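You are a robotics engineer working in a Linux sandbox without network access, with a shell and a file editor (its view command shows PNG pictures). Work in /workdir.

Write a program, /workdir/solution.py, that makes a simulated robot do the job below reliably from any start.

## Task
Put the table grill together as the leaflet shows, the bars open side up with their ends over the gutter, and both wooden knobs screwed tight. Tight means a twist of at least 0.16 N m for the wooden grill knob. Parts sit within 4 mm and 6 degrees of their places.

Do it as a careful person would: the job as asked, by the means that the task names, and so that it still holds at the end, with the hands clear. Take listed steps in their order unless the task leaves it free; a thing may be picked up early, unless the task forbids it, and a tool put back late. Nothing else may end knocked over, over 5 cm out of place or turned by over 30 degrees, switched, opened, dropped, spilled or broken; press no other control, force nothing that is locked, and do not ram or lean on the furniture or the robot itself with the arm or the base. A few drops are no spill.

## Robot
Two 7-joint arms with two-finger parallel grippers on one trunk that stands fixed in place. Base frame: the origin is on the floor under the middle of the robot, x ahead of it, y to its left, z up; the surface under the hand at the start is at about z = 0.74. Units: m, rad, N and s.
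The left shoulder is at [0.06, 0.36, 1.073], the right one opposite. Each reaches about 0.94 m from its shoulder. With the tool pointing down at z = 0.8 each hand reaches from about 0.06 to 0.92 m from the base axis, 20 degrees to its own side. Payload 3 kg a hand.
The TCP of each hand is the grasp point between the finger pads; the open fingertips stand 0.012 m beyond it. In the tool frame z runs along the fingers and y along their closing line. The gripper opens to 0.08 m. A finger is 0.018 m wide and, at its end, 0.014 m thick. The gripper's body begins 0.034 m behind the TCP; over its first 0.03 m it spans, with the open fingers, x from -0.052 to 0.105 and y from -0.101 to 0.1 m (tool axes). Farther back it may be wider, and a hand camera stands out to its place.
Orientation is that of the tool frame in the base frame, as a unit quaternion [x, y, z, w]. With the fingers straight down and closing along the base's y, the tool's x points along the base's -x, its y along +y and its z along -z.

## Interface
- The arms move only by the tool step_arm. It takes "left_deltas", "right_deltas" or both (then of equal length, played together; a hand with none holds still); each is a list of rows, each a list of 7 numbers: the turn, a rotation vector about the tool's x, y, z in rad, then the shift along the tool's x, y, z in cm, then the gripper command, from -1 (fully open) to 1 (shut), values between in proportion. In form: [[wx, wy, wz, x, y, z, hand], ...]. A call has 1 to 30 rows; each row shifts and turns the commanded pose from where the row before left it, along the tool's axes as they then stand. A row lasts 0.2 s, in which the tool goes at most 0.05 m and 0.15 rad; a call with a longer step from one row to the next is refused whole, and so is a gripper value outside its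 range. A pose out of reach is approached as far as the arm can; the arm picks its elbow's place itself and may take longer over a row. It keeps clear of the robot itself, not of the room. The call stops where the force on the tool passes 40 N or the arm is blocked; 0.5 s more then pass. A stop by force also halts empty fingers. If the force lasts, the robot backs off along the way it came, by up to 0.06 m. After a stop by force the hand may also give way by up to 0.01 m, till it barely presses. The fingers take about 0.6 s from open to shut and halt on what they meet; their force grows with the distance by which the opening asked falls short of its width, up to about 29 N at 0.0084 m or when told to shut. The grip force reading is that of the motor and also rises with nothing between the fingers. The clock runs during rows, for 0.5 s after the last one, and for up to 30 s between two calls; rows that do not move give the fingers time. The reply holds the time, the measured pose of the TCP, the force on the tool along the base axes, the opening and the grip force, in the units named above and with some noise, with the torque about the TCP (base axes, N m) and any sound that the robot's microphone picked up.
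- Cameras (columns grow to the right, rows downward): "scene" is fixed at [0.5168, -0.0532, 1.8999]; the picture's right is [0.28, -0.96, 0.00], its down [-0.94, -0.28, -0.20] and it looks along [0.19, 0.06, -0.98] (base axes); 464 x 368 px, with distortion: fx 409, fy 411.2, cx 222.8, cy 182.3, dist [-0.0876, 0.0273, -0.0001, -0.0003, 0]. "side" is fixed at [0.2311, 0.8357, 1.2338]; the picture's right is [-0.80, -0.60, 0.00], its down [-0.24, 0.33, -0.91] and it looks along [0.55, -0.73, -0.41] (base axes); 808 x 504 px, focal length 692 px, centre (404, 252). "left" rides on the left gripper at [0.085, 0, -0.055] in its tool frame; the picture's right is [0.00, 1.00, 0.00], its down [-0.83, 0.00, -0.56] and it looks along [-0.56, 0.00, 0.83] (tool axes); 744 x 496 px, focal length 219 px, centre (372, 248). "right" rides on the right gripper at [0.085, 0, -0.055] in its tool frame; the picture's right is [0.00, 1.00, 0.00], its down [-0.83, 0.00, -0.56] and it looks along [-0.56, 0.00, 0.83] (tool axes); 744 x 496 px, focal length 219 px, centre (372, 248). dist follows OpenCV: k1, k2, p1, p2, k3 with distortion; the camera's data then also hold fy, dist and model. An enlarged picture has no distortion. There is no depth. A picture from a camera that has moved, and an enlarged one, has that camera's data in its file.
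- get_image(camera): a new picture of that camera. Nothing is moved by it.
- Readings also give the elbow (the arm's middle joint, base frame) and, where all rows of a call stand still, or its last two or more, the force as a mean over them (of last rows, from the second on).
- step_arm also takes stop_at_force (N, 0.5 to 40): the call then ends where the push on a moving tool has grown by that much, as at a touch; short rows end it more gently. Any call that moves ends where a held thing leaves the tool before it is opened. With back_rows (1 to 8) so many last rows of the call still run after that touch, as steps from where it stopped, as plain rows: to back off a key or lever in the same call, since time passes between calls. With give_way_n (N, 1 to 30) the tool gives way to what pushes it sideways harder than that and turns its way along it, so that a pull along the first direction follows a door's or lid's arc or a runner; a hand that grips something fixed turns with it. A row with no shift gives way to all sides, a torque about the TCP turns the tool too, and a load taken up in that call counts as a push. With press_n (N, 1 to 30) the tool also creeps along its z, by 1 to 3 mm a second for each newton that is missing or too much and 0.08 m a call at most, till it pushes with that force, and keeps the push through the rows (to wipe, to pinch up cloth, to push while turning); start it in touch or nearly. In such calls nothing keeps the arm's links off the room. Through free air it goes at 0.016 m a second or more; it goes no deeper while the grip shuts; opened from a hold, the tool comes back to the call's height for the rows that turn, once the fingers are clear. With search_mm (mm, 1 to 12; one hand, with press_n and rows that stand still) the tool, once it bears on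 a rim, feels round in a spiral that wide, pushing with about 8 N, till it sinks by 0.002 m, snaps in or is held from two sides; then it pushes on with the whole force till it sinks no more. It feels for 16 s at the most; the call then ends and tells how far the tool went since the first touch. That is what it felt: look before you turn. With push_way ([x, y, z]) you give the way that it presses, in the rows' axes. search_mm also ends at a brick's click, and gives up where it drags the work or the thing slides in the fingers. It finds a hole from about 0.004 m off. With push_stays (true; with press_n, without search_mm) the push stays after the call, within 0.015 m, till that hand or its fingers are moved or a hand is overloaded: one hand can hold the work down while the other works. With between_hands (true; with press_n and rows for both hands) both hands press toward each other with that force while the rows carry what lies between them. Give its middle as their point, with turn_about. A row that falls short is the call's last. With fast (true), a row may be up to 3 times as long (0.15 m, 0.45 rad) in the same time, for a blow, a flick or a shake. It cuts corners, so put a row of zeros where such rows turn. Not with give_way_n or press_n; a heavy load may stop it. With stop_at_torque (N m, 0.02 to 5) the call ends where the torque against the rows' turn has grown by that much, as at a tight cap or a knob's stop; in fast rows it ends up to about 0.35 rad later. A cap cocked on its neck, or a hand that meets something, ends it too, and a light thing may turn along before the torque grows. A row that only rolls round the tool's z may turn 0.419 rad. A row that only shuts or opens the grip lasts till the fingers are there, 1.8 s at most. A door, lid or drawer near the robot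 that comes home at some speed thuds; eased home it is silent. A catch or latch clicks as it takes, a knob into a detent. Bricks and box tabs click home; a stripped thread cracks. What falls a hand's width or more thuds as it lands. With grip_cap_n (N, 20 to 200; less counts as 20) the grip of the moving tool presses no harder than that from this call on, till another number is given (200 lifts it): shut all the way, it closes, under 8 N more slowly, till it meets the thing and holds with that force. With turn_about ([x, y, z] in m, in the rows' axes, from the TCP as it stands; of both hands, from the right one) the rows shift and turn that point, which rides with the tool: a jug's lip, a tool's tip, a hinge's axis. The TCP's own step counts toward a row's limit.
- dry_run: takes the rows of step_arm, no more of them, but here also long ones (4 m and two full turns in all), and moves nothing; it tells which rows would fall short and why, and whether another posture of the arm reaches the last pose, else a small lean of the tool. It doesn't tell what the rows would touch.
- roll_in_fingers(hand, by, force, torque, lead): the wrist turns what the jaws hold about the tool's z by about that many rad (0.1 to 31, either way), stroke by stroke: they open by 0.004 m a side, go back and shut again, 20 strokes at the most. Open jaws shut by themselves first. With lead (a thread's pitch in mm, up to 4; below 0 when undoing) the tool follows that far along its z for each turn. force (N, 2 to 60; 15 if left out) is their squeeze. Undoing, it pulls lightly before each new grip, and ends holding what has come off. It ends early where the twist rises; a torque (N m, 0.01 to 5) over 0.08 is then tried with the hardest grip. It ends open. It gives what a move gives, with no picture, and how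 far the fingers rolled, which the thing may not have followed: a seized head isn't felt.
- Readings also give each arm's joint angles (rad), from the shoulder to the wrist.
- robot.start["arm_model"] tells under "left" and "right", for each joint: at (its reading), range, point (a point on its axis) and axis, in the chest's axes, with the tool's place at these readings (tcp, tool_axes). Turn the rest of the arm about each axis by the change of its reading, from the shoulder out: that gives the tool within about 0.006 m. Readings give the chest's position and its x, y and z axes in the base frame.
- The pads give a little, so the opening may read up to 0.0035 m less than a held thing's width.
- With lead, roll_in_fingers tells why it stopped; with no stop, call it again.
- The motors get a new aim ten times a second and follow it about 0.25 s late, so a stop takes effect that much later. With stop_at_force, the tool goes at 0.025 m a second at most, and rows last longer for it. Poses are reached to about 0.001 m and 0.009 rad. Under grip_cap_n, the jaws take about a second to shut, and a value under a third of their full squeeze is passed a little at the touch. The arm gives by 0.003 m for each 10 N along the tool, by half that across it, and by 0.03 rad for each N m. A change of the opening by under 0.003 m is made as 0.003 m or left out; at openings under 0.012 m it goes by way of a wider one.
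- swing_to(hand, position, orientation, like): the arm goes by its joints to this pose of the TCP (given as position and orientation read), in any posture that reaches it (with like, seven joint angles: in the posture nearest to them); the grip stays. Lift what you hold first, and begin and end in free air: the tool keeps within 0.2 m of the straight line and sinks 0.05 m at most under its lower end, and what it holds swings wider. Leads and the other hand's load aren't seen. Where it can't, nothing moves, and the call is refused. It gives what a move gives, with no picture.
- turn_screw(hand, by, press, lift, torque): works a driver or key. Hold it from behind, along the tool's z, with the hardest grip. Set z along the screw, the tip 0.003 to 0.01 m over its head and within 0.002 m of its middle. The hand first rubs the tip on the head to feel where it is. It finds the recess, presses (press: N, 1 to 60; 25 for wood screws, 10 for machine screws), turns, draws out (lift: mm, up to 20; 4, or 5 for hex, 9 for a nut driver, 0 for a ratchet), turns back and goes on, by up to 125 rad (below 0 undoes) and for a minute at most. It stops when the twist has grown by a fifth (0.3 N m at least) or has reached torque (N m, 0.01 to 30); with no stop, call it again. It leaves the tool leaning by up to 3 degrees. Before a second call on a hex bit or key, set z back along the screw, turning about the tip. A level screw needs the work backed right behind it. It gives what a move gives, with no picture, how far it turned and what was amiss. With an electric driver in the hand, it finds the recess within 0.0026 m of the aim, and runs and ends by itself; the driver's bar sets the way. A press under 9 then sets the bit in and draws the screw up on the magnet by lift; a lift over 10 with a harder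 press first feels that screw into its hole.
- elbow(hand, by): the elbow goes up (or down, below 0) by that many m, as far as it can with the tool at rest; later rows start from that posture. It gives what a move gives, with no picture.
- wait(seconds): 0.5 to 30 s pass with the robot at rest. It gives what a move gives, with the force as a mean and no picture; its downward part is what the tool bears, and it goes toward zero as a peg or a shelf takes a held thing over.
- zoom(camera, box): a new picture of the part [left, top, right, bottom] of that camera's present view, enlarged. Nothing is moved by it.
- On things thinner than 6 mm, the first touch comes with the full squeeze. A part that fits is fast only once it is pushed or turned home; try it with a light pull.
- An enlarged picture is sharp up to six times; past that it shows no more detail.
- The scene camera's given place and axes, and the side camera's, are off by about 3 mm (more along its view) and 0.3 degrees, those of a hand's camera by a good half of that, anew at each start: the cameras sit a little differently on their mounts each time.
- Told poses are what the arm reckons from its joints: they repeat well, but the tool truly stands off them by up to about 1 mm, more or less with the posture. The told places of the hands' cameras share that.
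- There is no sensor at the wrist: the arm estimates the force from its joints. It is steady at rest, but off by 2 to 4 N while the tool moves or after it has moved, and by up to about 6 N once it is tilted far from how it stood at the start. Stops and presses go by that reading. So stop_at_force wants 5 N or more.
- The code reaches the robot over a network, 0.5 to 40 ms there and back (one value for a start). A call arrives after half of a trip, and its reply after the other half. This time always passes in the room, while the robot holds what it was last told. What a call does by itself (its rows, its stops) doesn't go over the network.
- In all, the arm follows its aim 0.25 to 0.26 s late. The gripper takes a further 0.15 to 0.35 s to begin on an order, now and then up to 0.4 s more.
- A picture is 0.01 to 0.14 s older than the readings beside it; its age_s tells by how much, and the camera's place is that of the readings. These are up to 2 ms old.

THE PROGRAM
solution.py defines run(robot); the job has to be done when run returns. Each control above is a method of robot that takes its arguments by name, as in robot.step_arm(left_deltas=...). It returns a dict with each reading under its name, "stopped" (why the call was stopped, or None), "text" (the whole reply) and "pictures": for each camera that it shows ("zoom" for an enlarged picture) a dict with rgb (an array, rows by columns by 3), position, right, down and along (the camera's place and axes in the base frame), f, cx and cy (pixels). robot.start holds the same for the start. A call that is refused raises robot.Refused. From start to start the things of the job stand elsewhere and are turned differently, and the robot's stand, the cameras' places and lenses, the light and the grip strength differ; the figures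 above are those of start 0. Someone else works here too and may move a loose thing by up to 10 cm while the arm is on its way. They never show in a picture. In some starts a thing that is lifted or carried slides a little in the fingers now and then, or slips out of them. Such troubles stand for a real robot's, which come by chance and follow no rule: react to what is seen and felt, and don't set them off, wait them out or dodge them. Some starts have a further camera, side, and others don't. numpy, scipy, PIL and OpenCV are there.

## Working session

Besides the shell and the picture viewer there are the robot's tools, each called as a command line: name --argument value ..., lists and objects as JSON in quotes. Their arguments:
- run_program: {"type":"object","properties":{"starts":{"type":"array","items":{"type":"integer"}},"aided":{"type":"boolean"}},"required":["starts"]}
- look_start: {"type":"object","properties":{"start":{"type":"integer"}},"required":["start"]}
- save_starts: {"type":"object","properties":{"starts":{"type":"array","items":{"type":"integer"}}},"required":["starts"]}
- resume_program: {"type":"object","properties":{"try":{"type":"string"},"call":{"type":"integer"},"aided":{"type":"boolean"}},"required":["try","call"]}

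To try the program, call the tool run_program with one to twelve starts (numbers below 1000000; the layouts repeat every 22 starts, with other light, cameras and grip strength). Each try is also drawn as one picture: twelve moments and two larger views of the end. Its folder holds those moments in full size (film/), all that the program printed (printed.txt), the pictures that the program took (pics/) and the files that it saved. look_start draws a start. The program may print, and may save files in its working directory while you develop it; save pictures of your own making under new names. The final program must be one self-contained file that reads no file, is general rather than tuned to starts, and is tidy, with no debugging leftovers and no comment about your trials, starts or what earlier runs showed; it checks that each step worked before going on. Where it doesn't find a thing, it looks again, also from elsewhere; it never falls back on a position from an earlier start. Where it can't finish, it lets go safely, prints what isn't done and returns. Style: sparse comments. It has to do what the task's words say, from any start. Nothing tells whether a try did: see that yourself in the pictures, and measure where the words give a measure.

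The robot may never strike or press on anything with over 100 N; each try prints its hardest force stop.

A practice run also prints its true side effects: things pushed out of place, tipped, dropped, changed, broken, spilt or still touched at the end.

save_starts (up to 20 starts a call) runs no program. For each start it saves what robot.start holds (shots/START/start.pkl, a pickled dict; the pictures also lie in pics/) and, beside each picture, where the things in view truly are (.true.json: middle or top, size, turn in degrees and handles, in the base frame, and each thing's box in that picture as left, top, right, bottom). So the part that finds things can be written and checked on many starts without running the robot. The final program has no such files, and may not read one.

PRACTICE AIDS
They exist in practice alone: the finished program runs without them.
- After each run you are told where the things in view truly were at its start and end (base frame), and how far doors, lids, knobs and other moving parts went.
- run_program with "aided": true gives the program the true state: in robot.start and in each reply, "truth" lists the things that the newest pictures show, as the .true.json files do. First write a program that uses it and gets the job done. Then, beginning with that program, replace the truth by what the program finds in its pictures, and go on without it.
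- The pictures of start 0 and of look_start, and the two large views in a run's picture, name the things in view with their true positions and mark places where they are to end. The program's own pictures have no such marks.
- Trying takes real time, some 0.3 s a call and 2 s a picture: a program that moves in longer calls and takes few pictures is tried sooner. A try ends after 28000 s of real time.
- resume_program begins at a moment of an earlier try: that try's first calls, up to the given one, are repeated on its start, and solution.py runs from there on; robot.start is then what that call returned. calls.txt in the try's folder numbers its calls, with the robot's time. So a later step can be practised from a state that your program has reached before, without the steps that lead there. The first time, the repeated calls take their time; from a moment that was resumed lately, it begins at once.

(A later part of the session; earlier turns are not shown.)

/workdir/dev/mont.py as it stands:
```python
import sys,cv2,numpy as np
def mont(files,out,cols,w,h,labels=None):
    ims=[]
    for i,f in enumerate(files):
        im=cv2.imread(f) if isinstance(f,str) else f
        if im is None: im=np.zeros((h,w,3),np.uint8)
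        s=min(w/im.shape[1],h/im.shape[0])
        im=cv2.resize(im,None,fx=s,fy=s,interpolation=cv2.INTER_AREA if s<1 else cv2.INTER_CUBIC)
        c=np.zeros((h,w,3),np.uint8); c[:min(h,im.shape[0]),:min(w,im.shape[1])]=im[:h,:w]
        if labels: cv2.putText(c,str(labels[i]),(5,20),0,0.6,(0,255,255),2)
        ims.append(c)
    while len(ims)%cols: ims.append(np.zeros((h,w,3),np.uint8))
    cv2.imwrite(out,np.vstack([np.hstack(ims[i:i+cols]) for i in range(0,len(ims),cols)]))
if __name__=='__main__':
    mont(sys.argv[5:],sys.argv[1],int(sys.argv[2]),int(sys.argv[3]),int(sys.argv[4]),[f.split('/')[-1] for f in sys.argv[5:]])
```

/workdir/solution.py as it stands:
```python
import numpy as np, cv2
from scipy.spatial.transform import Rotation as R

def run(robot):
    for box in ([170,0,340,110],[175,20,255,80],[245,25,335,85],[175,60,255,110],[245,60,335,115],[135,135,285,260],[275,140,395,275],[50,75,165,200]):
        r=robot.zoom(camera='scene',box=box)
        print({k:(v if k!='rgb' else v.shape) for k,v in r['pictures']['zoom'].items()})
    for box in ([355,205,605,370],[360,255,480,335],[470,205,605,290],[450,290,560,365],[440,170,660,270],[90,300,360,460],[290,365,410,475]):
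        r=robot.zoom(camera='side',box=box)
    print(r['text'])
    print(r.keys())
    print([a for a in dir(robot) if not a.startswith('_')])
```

View /workdir/out/m1.png

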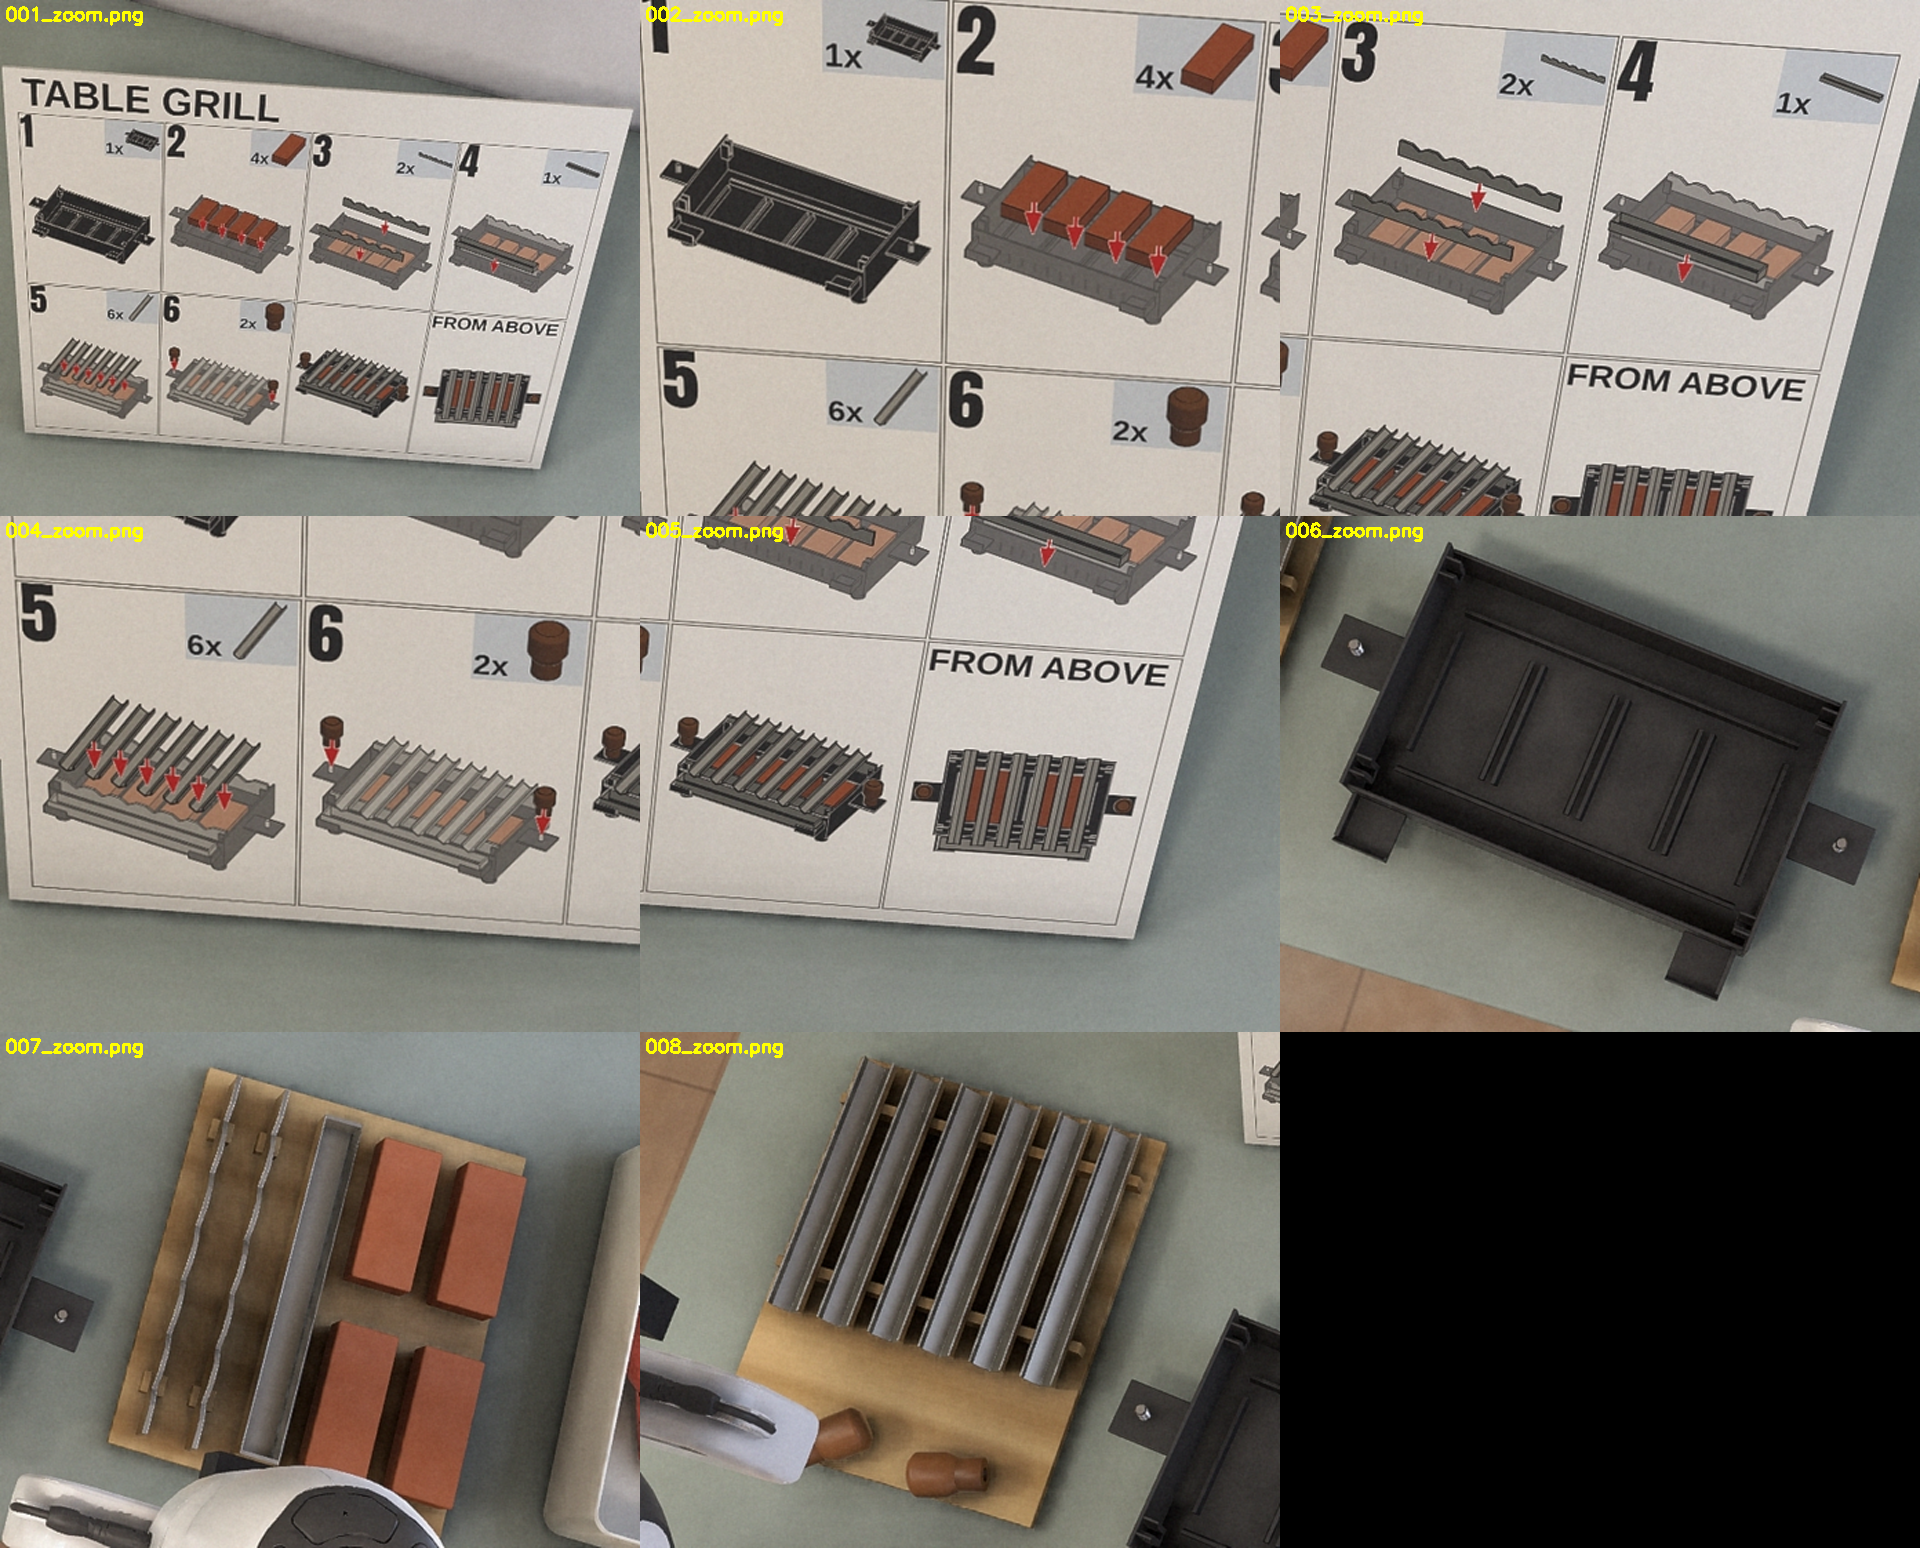

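View /workdir/out/m2.png

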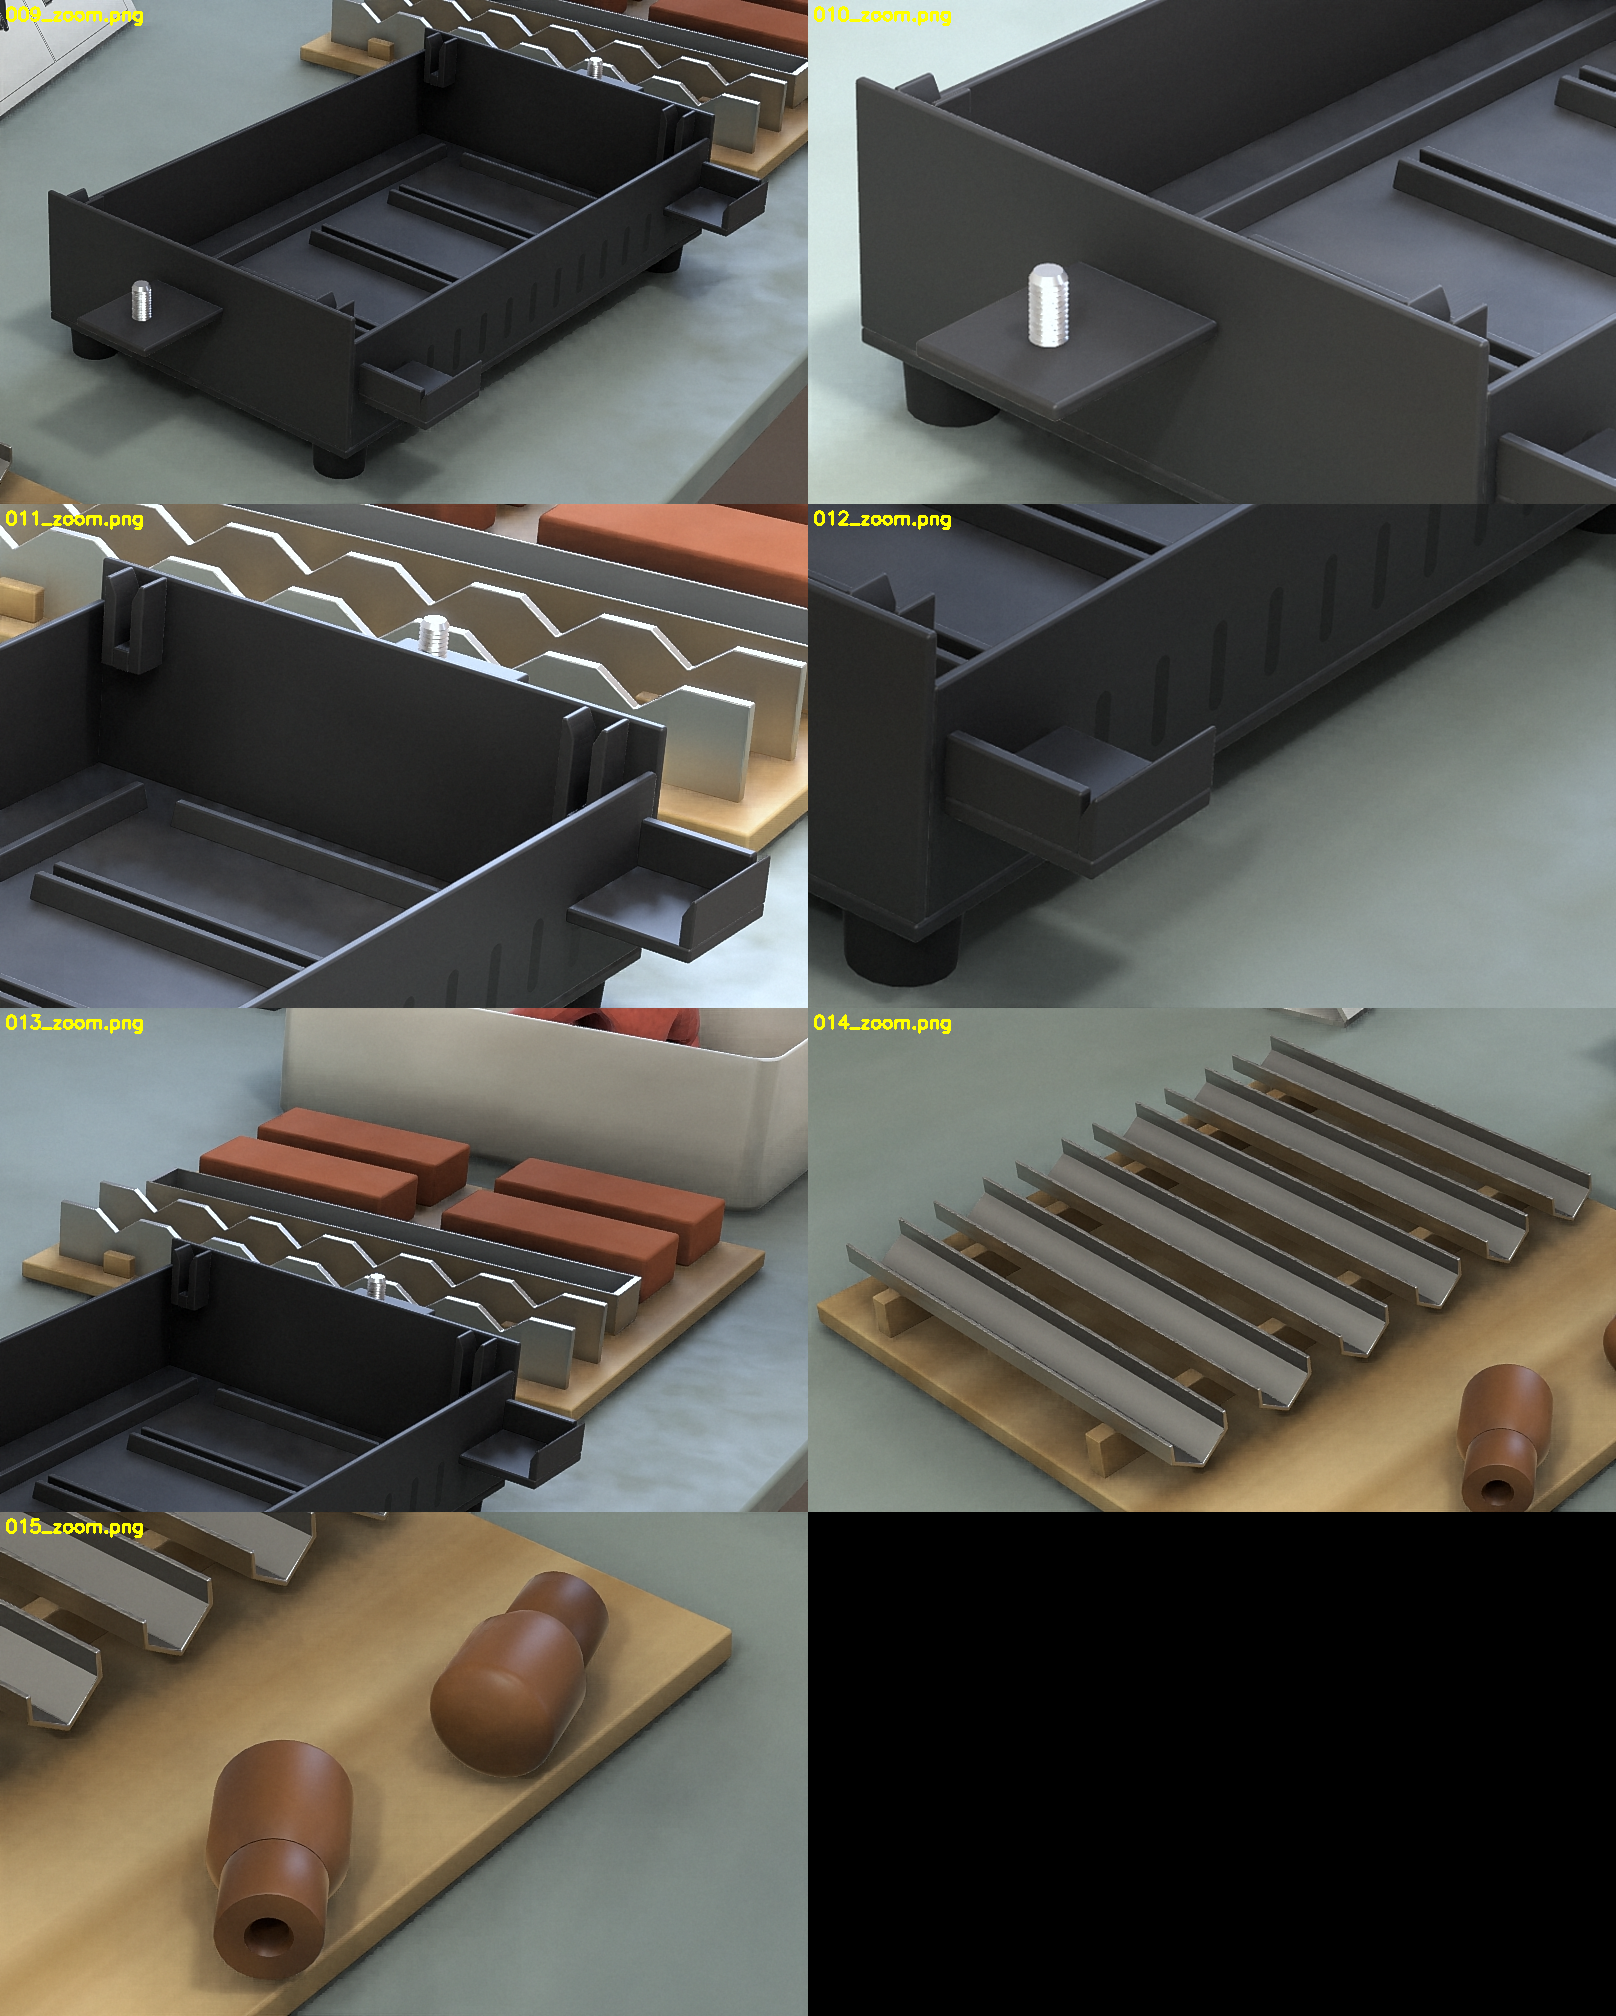

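View /workdir/runs/003_start0/film.png

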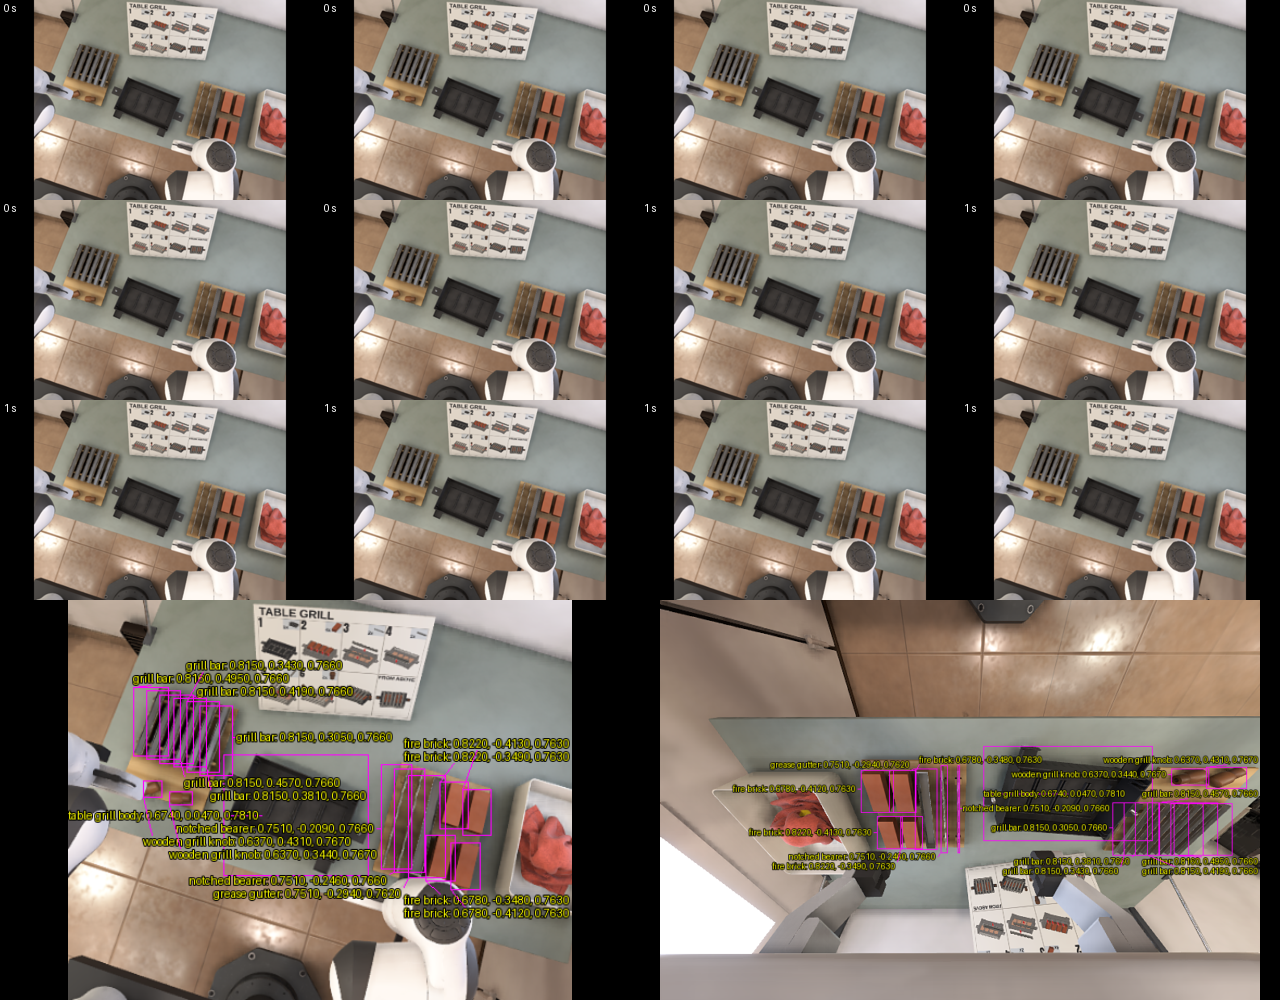

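```bash
cd /workdir; cat > dev/probe_lib.py <<'E'
import numpy as np, cv2, time, pickle, os
from scipy.spatial.transform import Rotation as R
np.set_printoptions(precision=4,suppress=True,linewidth=200)
def pose(r,h):
    T=np.eye(4); T[:3,:3]=R.from_quat(r[h+'_orientation']).as_matrix(); T[:3,3]=r[h+'_position']; return T
def down(p,yaw=0,pitch=0):
    T=np.eye(4); T[:3,:3]=R.from_euler('z',yaw,degrees=True).as_matrix()@R.from_euler('y',-pitch,degrees=True).as_matrix()@np.diag([-1.,1,-1]); T[:3,3]=p; return T
def rows(A,B,g,step=0.04,turn=0.14):
    rv=R.from_matrix(A[:3,:3].T@B[:3,:3]).as_rotvec(); d=B[:3,3]-A[:3,3]
    n=max(1,int(np.ceil(max(np.linalg.norm(d)/step,np.linalg.norm(rv)/turn))))
    out=[]; M=A[:3,:3]
    for i in range(n):
        out.append([*(rv/n),*(M.T@d/n*100),g]); M=M@R.from_rotvec(rv/n).as_matrix()
    return [[float(x) for x in r] for r in out]
class P:
    def __init__(s,robot): s.robot=robot; s.r=robot.start; s.g={'left':-1,'right':-1}; s.log=[]
    def go(s,h,B,g=None,tag='',**kw):
        if g is not None: s.g[h]=g
        rr=rows(pose(s.r,h),B,s.g[h],kw.pop('step',0.04),kw.pop('turn',0.14))
        for i in range(0,len(rr),30):
            t=time.time()
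            s.r=s.robot.step_arm(**{h+'_deltas':rr[i:i+30]},**kw)
        T=pose(s.r,h)
        print(tag,h,len(rr),'rows t',s.r['time_s'],'err mm',(T[:3,3]-B[:3,3])*1000,'rot',R.from_matrix(T[:3,:3]@B[:3,:3].T).as_rotvec(),s.r['stopped'],list(s.r['pictures']),'real %.1f'%(time.time()-t), 'F',s.r[h+'_contact_force'],'w',s.r[h+'_grip_width'],s.r[h+'_finger_force'])
        return s.r
    def zoomat(s,cam,X,z,pic=None):
        p=pic or s.r['pictures'][cam]
        d=np.array(X)-p['position']; u=p['cx']+p['f']*(d@p['right'])/(d@p['along']); v=p['cy']+p['f']*(d@p['down'])/(d@p['along'])
        H,W=p['rgb'].shape[:2]; w=W/z/2; h=H/z/2
        u=np.clip(u,w,W-w); v=np.clip(v,h,H-h)
        r=s.robot.zoom(camera=cam,box=[int(u-w),int(v-h),int(u+w),int(v+h)])
        return r['pictures']['zoom']
E
cat dev/probe_lib.py > solution.py; cat >> solution.py <<'E'
def run(robot):
    print(os.getcwd(), os.listdir('.'))
    p=P(robot)
    r=p.go('right',down([0.6,-0.1,1.0]))
    print(r['text'])
    for i in range(3):
        t=time.time(); r=robot.step_arm(right_deltas=[[0,0,0,0,0,0,-1]]); print(r['right_position'],r['right_orientation'],r['time_s'],time.time()-t); p.r=r
    p.go('right',down([0.6,-0.1,1.0]))
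    p.go('right',down([0.6,-0.1,1.0]))
    p.go('right',down([0.6005,-0.1,1.0]))
    p.go('right',down([0.601,-0.1,1.0]))
    p.go('right',down([0.6015,-0.1,1.0]))
    p.go('right',down([0.68,0.03,0.92]))
    p.zoomat('right',[0.68,0.047,0.79],1.6)
    p.go('right',down([0.68,0.03,0.92],0,-20))
    p.zoomat('right',[0.68,0.047,0.79],1.6)
    p.go('right',down([0.80,0.03,1.05],0,10))
    t=time.time(); r=robot.get_image(camera='right'); print(r['text'],time.time()-t)
    p.zoomat('right',[1.0,0.03,0.85],2)
    r=robot.dry_run(right_deltas=[[0,0,0,-50,0,0,-1]]); print(r)
    r=robot.dry_run(right_deltas=[[0,0,3,0,0,0,-1]]); print(r)
    r=robot.wait(seconds=0.5); print(r['text'])
E
```

```text
(no output)
```

run_program --starts '[0]'

```text
start 0: the program crashed; ended at 9 s after 10 calls; force stops 0; side effects: none; picture: runs/004_start0/film.png
truly, at the start (base frame, m): table grill body middle [0.674, 0.047, 0.781], turned -96.0 degrees; grill bar middle [0.816, 0.495, 0.766], turned -90.0 degrees; grill bar middle [0.815, 0.457, 0.766], turned -90.0 degrees; grill bar middle [0.815, 0.419, 0.766], turned -90.0 degrees; grill bar middle [0.815, 0.381, 0.766], turned -90.0 degrees; grill bar middle [0.815, 0.343, 0.766], turned -90.0 degrees; grill bar middle [0.815, 0.305, 0.766], turned -90.0 degrees; notched bearer middle [0.751, -0.209, 0.766], turned 0.0 degrees; notched bearer middle [0.751, -0.246, 0.766], turned 0.0 degrees; grease gutter middle [0.751, -0.294, 0.762], turned 0.0 degrees; fire brick middle [0.678, -0.348, 0.763], turned -90.0 degrees; fire brick middle [0.678, -0.412, 0.763], turned -90.0 degrees; fire brick middle [0.822, -0.349, 0.763], turned -90.0 degrees; fire brick middle [0.822, -0.413, 0.763], turned -90.0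 degrees; wooden grill knob middle [0.637, 0.431, 0.767], turned 129.0 degrees; wooden grill knob middle [0.637, 0.344, 0.767], turned -73.0 degrees
truly, at the end (base frame, m): table grill body middle [0.674, 0.047, 0.781], turned -96.0 degrees; grill bar middle [0.816, 0.495, 0.766], turned -90.0 degrees; grill bar middle [0.815, 0.457, 0.766], turned -90.0 degrees; grill bar middle [0.815, 0.419, 0.766], turned -90.0 degrees; grill bar middle [0.815, 0.381, 0.766], turned -90.0 degrees; grill bar middle [0.815, 0.343, 0.766], turned -90.0 degrees; grill bar middle [0.815, 0.305, 0.766], turned -90.0 degrees; notched bearer middle [0.751, -0.209, 0.766], turned 0.0 degrees; notched bearer middle [0.751, -0.246, 0.766], turned 0.0 degrees; grease gutter middle [0.751, -0.294, 0.762], turned 0.0 degrees; fire brick middle [0.678, -0.348, 0.763], turned -90.0 degrees; fire brick middle [0.678, -0.412, 0.763], turned -90.0 degrees; fire brick middle [0.822, -0.349, 0.763], turned -90.0 degrees; fire brick middle [0.822, -0.413, 0.763], turned -90.0 degrees; wooden grill knob middle [0.637, 0.431, 0.767], turned 129.0 degrees; wooden grill knob middle [0.637, 0.344, 0.767], turned -73.0 degrees
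/workdir/runs/004_start0 ['.link', 'solution.py', 'printed.txt', 'pics']
 right 4 rows t 1.4 err mm [ 0.2 -0.2  0.6] rot [-0.002  0.    -0.002] None [] real 1.0 F [-0.5, -3.3, -1.9] w 0.08 0.0
time_s: 1.4
left_position: [0.5867, 0.3774, 1.1043]
left_orientation: [0.0, 1.0, 0.0, 0.0]
left_contact_force: [-0.4, -2.4, 2.7]
left_wrist_torque: [0.3, -0.14, -0.07]
left_grip_width: 0.08
left_finger_force: 0.0
left_joint angles: [-0.028, -0.084, -0.005, 2.082, 0.0, 1.143, -0.033]
left_elbow: [0.1159, 0.3619, 1.395]
right_position: [0.6002, -0.1002, 1.0006]
right_orientation: [0.001, 1.0, -0.001, 0.0]
right_contact_force: [-0.5, -3.3, -1.9]
right_wrist_torque: [0.35, -0.14, -0.02]
right_grip_width: 0.08
right_finger_force: 0.0
right_joint angles: [0.295, 0.229, 0.162, 1.962, -0.047, 0.955, 0.482]
right_elbow: [0.2, -0.3029, 1.362]
right joints allow a turn about the tool's z of: [1.571, -4.189]
chest position: [-0.0003, -0.0002, 1.0731]
chest axes: [[1.0, 0.0, 0.0003], [0.0, 1.0, 0.0002], [-0.0003, -0.0002, 1.0]]
[0.6002, -0.1, 0.9996] [0.0, 1.0, 0.0, 0.001] 2.1 0.4012174606323242
[0.6002, -0.1, 0.9997] [0.0, 1.0, 0.0, 0.001] 2.8 0.47099757194519043
[0.6002, -0.1, 0.9997] [0.0, 1.0, 0.0, 0.001] 3.5 0.5310299396514893
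 right 1 rows t 4.2 err mm [ 0.2  0.  -0.3] rot [ 0.    -0.002  0.   ] None [] real 0.5 F [-0.7, -2.7, -1.8] w 0.08 0.1
 right 1 rows t 5.0 err mm [-0.8 -0.2  1.2] rot [-0.002  0.006  0.   ] None [] real 0.5 F [0.1, -2.1, -1.7] w 0.08 0.0
 right 1 rows t 5.7 err mm [ 0.4  0.1 -0.6] rot [ 0.    -0.002  0.   ] None [] real 0.5 F [-0.6, -1.8, -0.6] w 0.08 0.0
 right 1 rows t 6.4 err mm [-0.2  0.1 -0.5] rot [ 0.    -0.002  0.   ] None [] real 0.7 F [-0.7, -1.8, -0.5] w 0.08 0.1
 right 1 rows t 7.1 err mm [0.1 0.3 0.5] rot [ 0.    -0.002  0.   ] None [] real 0.5 F [-1.8, -2.6, -1.1] w 0.08 0.1
 right 5 rows t 8.7 err mm [-0.2  0.   0.3] rot [-0.002  0.006  0.   ] None [] real 1.2 F [-1.6, -2.3, -0.6] w 0.08 0.0
Traceback (most recent call last):
  File "solution.py", line 46, in run
    p.zoomat('right',[0.68,0.047,0.79],1.6)
    ~~~~~~~~^^^^^^^^^^^^^^^^^^^^^^^^^^^^^^^
  File "solution.py", line 27, in zoomat
    p=pic or s.r['pictures'][cam]
             ~~~~~~~~~~~~~~~^^^^^
KeyError: 'right'
```

```bash
cd /workdir; python3 - <<'E'
s=open('dev/probe_lib.py').read()
s=s.replace("p=pic or s.r['pictures'][cam]","p=pic or s.pic(cam)")
s+='''    def pic(s,cam):
        r=s.robot.get_image(camera=cam); return r['pictures'][cam]
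'''
open('dev/probe_lib.py','w').write(s)
E
cat dev/probe_lib.py > solution.py; cat >> solution.py <<'E'
def run(robot):
    p=P(robot)
    p.go('right',down([0.68,0.03,0.92]))
    t=time.time(); r=robot.get_image(camera='right'); print(r['text'],list(r),time.time()-t)
    p.go('right',down([0.68,0.03,0.92],0,-20))
    p.zoomat('right',[0.68,0.047,0.79],1.6)
    p.go('right',down([0.80,0.03,1.05],0,10))
    p.zoomat('right',[1.0,0.03,0.85],2)
    for c in ([0,0,0,-50,0,0,-1],[0,0,3,0,0,0,-1]):
        t=time.time(); r=robot.dry_run(right_deltas=[c]); print(r,time.time()-t)
    r=robot.wait(seconds=0.5); print(list(r))
    p.go('right',down([0.7,-0.1,0.95]))
    T0=pose(p.r,'right')
    for d in [0,0,0.02,0.02,0.02,0.02,0.02,-0.02,-0.02,-0.02,-0.02,-0.02,0.1,0.1,-0.1,-0.1,1,-1]:
        r=robot.step_arm(right_deltas=[[0,0,0,d,0,0,-1]]); T=pose(r,'right')
        print(d,(T[:3,3]-T0[:3,3])*1000,R.from_matrix(T[:3,:3]@T0[:3,:3].T).as_rotvec(),r['right_joint angles'],r['right_contact_force'])
E
```

```text
(no output)
```

run_program --starts '[0]'

```text
start 0: the program ran to its end; ended at 22 s after 30 calls; force stops 0; side effects: none; picture: runs/005_start0/film.png
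truly, at the start (base frame, m): table grill body middle [0.674, 0.047, 0.781], turned -96.0 degrees; grill bar middle [0.816, 0.495, 0.766], turned -90.0 degrees; grill bar middle [0.815, 0.457, 0.766], turned -90.0 degrees; grill bar middle [0.815, 0.419, 0.766], turned -90.0 degrees; grill bar middle [0.815, 0.381, 0.766], turned -90.0 degrees; grill bar middle [0.815, 0.343, 0.766], turned -90.0 degrees; grill bar middle [0.815, 0.305, 0.766], turned -90.0 degrees; notched bearer middle [0.751, -0.209, 0.766], turned 0.0 degrees; notched bearer middle [0.751, -0.246, 0.766], turned 0.0 degrees; grease gutter middle [0.751, -0.294, 0.762], turned 0.0 degrees; fire brick middle [0.678, -0.348, 0.763], turned -90.0 degrees; fire brick middle [0.678, -0.412, 0.763], turned -90.0 degrees; fire brick middle [0.822, -0.349, 0.763], turned -90.0 degrees; fire brick middle [0.822, -0.413, 0.763], turned -90.0 degrees; wooden grill knob middle [0.637, 0.431, 0.767], turned 129.0 degrees; wooden grill knob middle [0.637, 0.344, 0.767], turned -73.0 degrees
truly, at the end (base frame, m): table grill body middle [0.674, 0.047, 0.781], turned -96.0 degrees; grill bar middle [0.816, 0.495, 0.766], turned -90.0 degrees; grill bar middle [0.815, 0.457, 0.766], turned -90.0 degrees; grill bar middle [0.815, 0.419, 0.766], turned -90.0 degrees; grill bar middle [0.815, 0.381, 0.766], turned -90.0 degrees; grill bar middle [0.815, 0.343, 0.766], turned -90.0 degrees; grill bar middle [0.815, 0.305, 0.766], turned -90.0 degrees; notched bearer middle [0.751, -0.209, 0.766], turned 0.0 degrees; notched bearer middle [0.751, -0.246, 0.766], turned 0.0 degrees; grease gutter middle [0.751, -0.294, 0.762], turned 0.0 degrees; fire brick middle [0.678, -0.348, 0.763], turned -90.0 degrees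; fire brick middle [0.678, -0.412, 0.763], turned -90.0 degrees; fire brick middle [0.822, -0.349, 0.763], turned -90.0 degrees; fire brick middle [0.822, -0.413, 0.763], turned -90.0 degrees; wooden grill knob middle [0.637, 0.431, 0.767], turned 129.0 degrees; wooden grill knob middle [0.637, 0.344, 0.767], turned -73.0 degrees
t_orientation', 'left_contact_force', 'left_mean force', 'left_wrist_torque', 'left_grip_width', 'left_finger_force', 'left_joint angles', 'left_elbow', 'right_position', 'right_orientation', 'right_contact_force', 'right_mean force', 'right_wrist_torque', 'right_grip_width', 'right_finger_force', 'right_joint angles', 'right_elbow', 'chest position', 'chest axes', 'pictures']
 right 4 rows t 9.1 err mm [-1.  -0.7  0.6] rot [ 0.002 -0.002  0.   ] None [] real 1.2 F [1.3, -2.5, 0.1] w 0.08 0.1
0 [ 0.   0.5 -0.3] [-0.004  0.002 -0.   ] [0.302, 0.553, 0.103, 1.6, -0.065, 0.991, 0.424] [1.1, -2.5, -0.1]
0 [ 0.   0.5 -0.3] [-0.004  0.002 -0.   ] [0.302, 0.553, 0.103, 1.6, -0.065, 0.991, 0.424] [1.2, -2.4, -0.1]
0.02 [ 0.   0.5 -0.3] [-0.004  0.002 -0.   ] [0.302, 0.553, 0.103, 1.6, -0.065, 0.991, 0.424] [1.2, -2.5, -0.1]
0.02 [ 0.   0.5 -0.3] [-0.004  0.002 -0.   ] [0.302, 0.553, 0.103, 1.6, -0.065, 0.991, 0.424] [1.1, -2.4, -0.1]
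0.02 [ 0.   0.5 -0.3] [-0.004  0.002 -0.   ] [0.302, 0.553, 0.103, 1.6, -0.065, 0.991, 0.424] [1.1, -2.5, -0.1]
0.02 [ 0.   0.5 -0.3] [-0.004  0.002 -0.   ] [0.302, 0.553, 0.103, 1.6, -0.065, 0.991, 0.424] [1.2, -2.5, 0.0]
0.02 [-0.7  0.3 -0.2] [-0.004  0.002 -0.   ] [0.302, 0.55, 0.103, 1.606, -0.065, 0.99, 0.424] [1.1, -2.4, 0.1]
-0.02 [-0.8  0.3 -0.3] [-0.004  0.002 -0.   ] [0.302, 0.55, 0.103, 1.606, -0.065, 0.99, 0.424] [1.2, -2.4, 0.2]
-0.02 [ 0.   0.5 -0.4] [-0.004  0.002 -0.   ] [0.302, 0.553, 0.103, 1.6, -0.065, 0.991, 0.424] [0.6, -2.5, 0.8]
-0.02 [ 0.   0.6 -0.3] [-0.004  0.002 -0.   ] [0.302, 0.553, 0.103, 1.6, -0.065, 0.991, 0.424] [0.7, -2.5, 0.7]
-0.02 [ 0.1  0.6 -0.2] [-0.004  0.002 -0.   ] [0.302, 0.553, 0.103, 1.6, -0.065, 0.991, 0.424] [0.7, -2.5, 0.7]
-0.02 [ 0.   0.5 -0.3] [-0.004  0.002 -0.   ] [0.302, 0.553, 0.103, 1.6, -0.065, 0.991, 0.424] [0.7, -2.5, 0.7]
0.1 [-0.8  0.1  0. ] [-0.004  0.002 -0.   ] [0.302, 0.55, 0.103, 1.606, -0.065, 0.99, 0.424] [0.7, -1.9, 0.4]
0.1 [-2.2  1.1 -0.3] [-0.004  0.002 -0.   ] [0.302, 0.546, 0.103, 1.611, -0.065, 0.988, 0.426] [0.8, -1.7, 0.7]
-0.1 [-0.7  0.1 -0.2] [-0.004  0.002 -0.   ] [0.302, 0.55, 0.103, 1.606, -0.065, 0.99, 0.424] [-0.3, -1.2, 1.1]
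-0.1 [ 0.2  0.7 -0.4] [-0.004  0.002 -0.   ] [0.302, 0.553, 0.103, 1.6, -0.065, 0.991, 0.424] [-1.0, -1.8, 1.1]
1 [-9.4  1.1 -0.6] [-0.004  0.002 -0.   ] [0.304, 0.527, 0.105, 1.646, -0.065, 0.972, 0.431] [1.0, -2.1, -0.9]
-1 [0.5 0.8 0.1] [-0.004  0.002 -0.   ] [0.302, 0.555, 0.103, 1.597, -0.065, 0.993, 0.424] [0.2, -1.9, -1.0]
```

```bash
cd /workdir; head -c 5000 runs/005_start0/printed.txt; ls runs/005_start0/pics;  python3 dev/mont.py out/m1.png 2 744 496 runs/005_start0/pics/00[1-9]_*.png
```

```text
 right 9 rows t 3.1 err mm [-0.5 -0.2  0.8] rot [ 0.    -0.002  0.   ] None [] real 2.3 F [-2.8, -0.7, -1.3] w 0.08 0.0
taken ['stopped', 'text', 'taken', 'pictures'] 0.9001269340515137
 right 3 rows t 4.4 err mm [ 0.  -0.3 -0.7] rot [0.0023 0.0006 0.0016] None [] real 1.0 F [-1.2, -1.3, -0.4] w 0.08 0.0
 right 5 rows t 6.4 err mm [-72.5  -0.3 -78.3] rot [0.004  0.3126 0.0003] None [] real 1.4 F [-1.2, -1.4, -1.0] w 0.08 0.0
{'stopped': None, 'text': 'right hand would fall short: row 1 (row 1: the arm is stretched; short by 0.499 m and 0.0 rad; no clear posture reaches the last pose from here)', 'right hand would fall short': 'row 1 (row 1: the arm is stretched; short by 0.499 m and 0.0 rad; no clear posture reaches the last pose from here)', 'pictures': {}} 0.24024200439453125
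{'stopped': None, 'text': 'right hand would fall short: row 1 (row 1: joint 7 at its end (1 is at the shoulder); short by 0.003 m and 1.204 rad; another posture of the arm reaches the last pose)', 'right hand would fall short': 'row 1 (row 1: joint 7 at its end (1 is at the shoulder); short by 0.003 m and 1.204 rad; another posture of the arm reaches the last pose)', 'pictures': {}} 0.712662935256958
['stopped', 'text', 'time_s', 'left_position', 'left_orientation', 'left_contact_force', 'left_mean force', 'left_wrist_torque', 'left_grip_width', 'left_finger_force', 'left_joint angles', 'left_elbow', 'right_position', 'right_orientation', 'right_contact_force', 'right_mean force', 'right_wrist_torque', 'right_grip_width', 'right_finger_force', 'right_joint angles', 'right_elbow', 'chest position', 'chest axes', 'pictures']
 right 4 rows t 9.1 err mm [-1.  -0.7  0.6] rot [ 0.002 -0.002  0.   ] None [] real 1.2 F [1.3, -2.5, 0.1] w 0.08 0.1
0 [ 0.   0.5 -0.3] [-0.004  0.002 -0.   ] [0.302, 0.553, 0.103, 1.6, -0.065, 0.991, 0.424] [1.1, -2.5, -0.1]
0 [ 0.   0.5 -0.3] [-0.004  0.002 -0.   ] [0.302, 0.553, 0.103, 1.6, -0.065, 0.991, 0.424] [1.2, -2.4, -0.1]
0.02 [ 0.   0.5 -0.3] [-0.004  0.002 -0.   ] [0.302, 0.553, 0.103, 1.6, -0.065, 0.991, 0.424] [1.2, -2.5, -0.1]
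0.02 [ 0.   0.5 -0.3] [-0.004  0.002 -0.   ] [0.302, 0.553, 0.103, 1.6, -0.065, 0.991, 0.424] [1.1, -2.4, -0.1]
0.02 [ 0.   0.5 -0.3] [-0.004  0.002 -0.   ] [0.302, 0.553, 0.103, 1.6, -0.065, 0.991, 0.424] [1.1, -2.5, -0.1]
0.02 [ 0.   0.5 -0.3] [-0.004  0.002 -0.   ] [0.302, 0.553, 0.103, 1.6, -0.065, 0.991, 0.424] [1.2, -2.5, 0.0]
0.02 [-0.7  0.3 -0.2] [-0.004  0.002 -0.   ] [0.302, 0.55, 0.103, 1.606, -0.065, 0.99, 0.424] [1.1, -2.4, 0.1]
-0.02 [-0.8  0.3 -0.3] [-0.004  0.002 -0.   ] [0.302, 0.55, 0.103, 1.606, -0.065, 0.99, 0.424] [1.2, -2.4, 0.2]
-0.02 [ 0.   0.5 -0.4] [-0.004  0.002 -0.   ] [0.302, 0.553, 0.103, 1.6, -0.065, 0.991, 0.424] [0.6, -2.5, 0.8]
-0.02 [ 0.   0.6 -0.3] [-0.004  0.002 -0.   ] [0.302, 0.553, 0.103, 1.6, -0.065, 0.991, 0.424] [0.7, -2.5, 0.7]
-0.02 [ 0.1  0.6 -0.2] [-0.004  0.002 -0.   ] [0.302, 0.553, 0.103, 1.6, -0.065, 0.991, 0.424] [0.7, -2.5, 0.7]
-0.02 [ 0.   0.5 -0.3] [-0.004  0.002 -0.   ] [0.302, 0.553, 0.103, 1.6, -0.065, 0.991, 0.424] [0.7, -2.5, 0.7]
0.1 [-0.8  0.1  0. ] [-0.004  0.002 -0.   ] [0.302, 0.55, 0.103, 1.606, -0.065, 0.99, 0.424] [0.7, -1.9, 0.4]
0.1 [-2.2  1.1 -0.3] [-0.004  0.002 -0.   ] [0.302, 0.546, 0.103, 1.611, -0.065, 0.988, 0.426] [0.8, -1.7, 0.7]
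-0.1 [-0.7  0.1 -0.2] [-0.004  0.002 -0.   ] [0.302, 0.55, 0.103, 1.606, -0.065, 0.99, 0.424] [-0.3, -1.2, 1.1]
-0.1 [ 0.2  0.7 -0.4] [-0.004  0.002 -0.   ] [0.302, 0.553, 0.103, 1.6, -0.065, 0.991, 0.424] [-1.0, -1.8, 1.1]
1 [-9.4  1.1 -0.6] [-0.004  0.002 -0.   ] [0.304, 0.527, 0.105, 1.646, -0.065, 0.972, 0.431] [1.0, -2.1, -0.9]
-1 [0.5 0.8 0.1] [-0.004  0.002 -0.   ] [0.302, 0.555, 0.103, 1.597, -0.065, 0.993, 0.424] [0.2, -1.9, -1.0]
000_left.json
000_left.png
000_right.json
000_right.png
000_scene.json
000_scene.png
000_side.json
000_side.png
002_right.json
002_right.png
004_right.json
004_right.png
005_zoom.json
005_zoom.png
008_right.json
008_right.png
009_zoom.json
009_zoom.png
```

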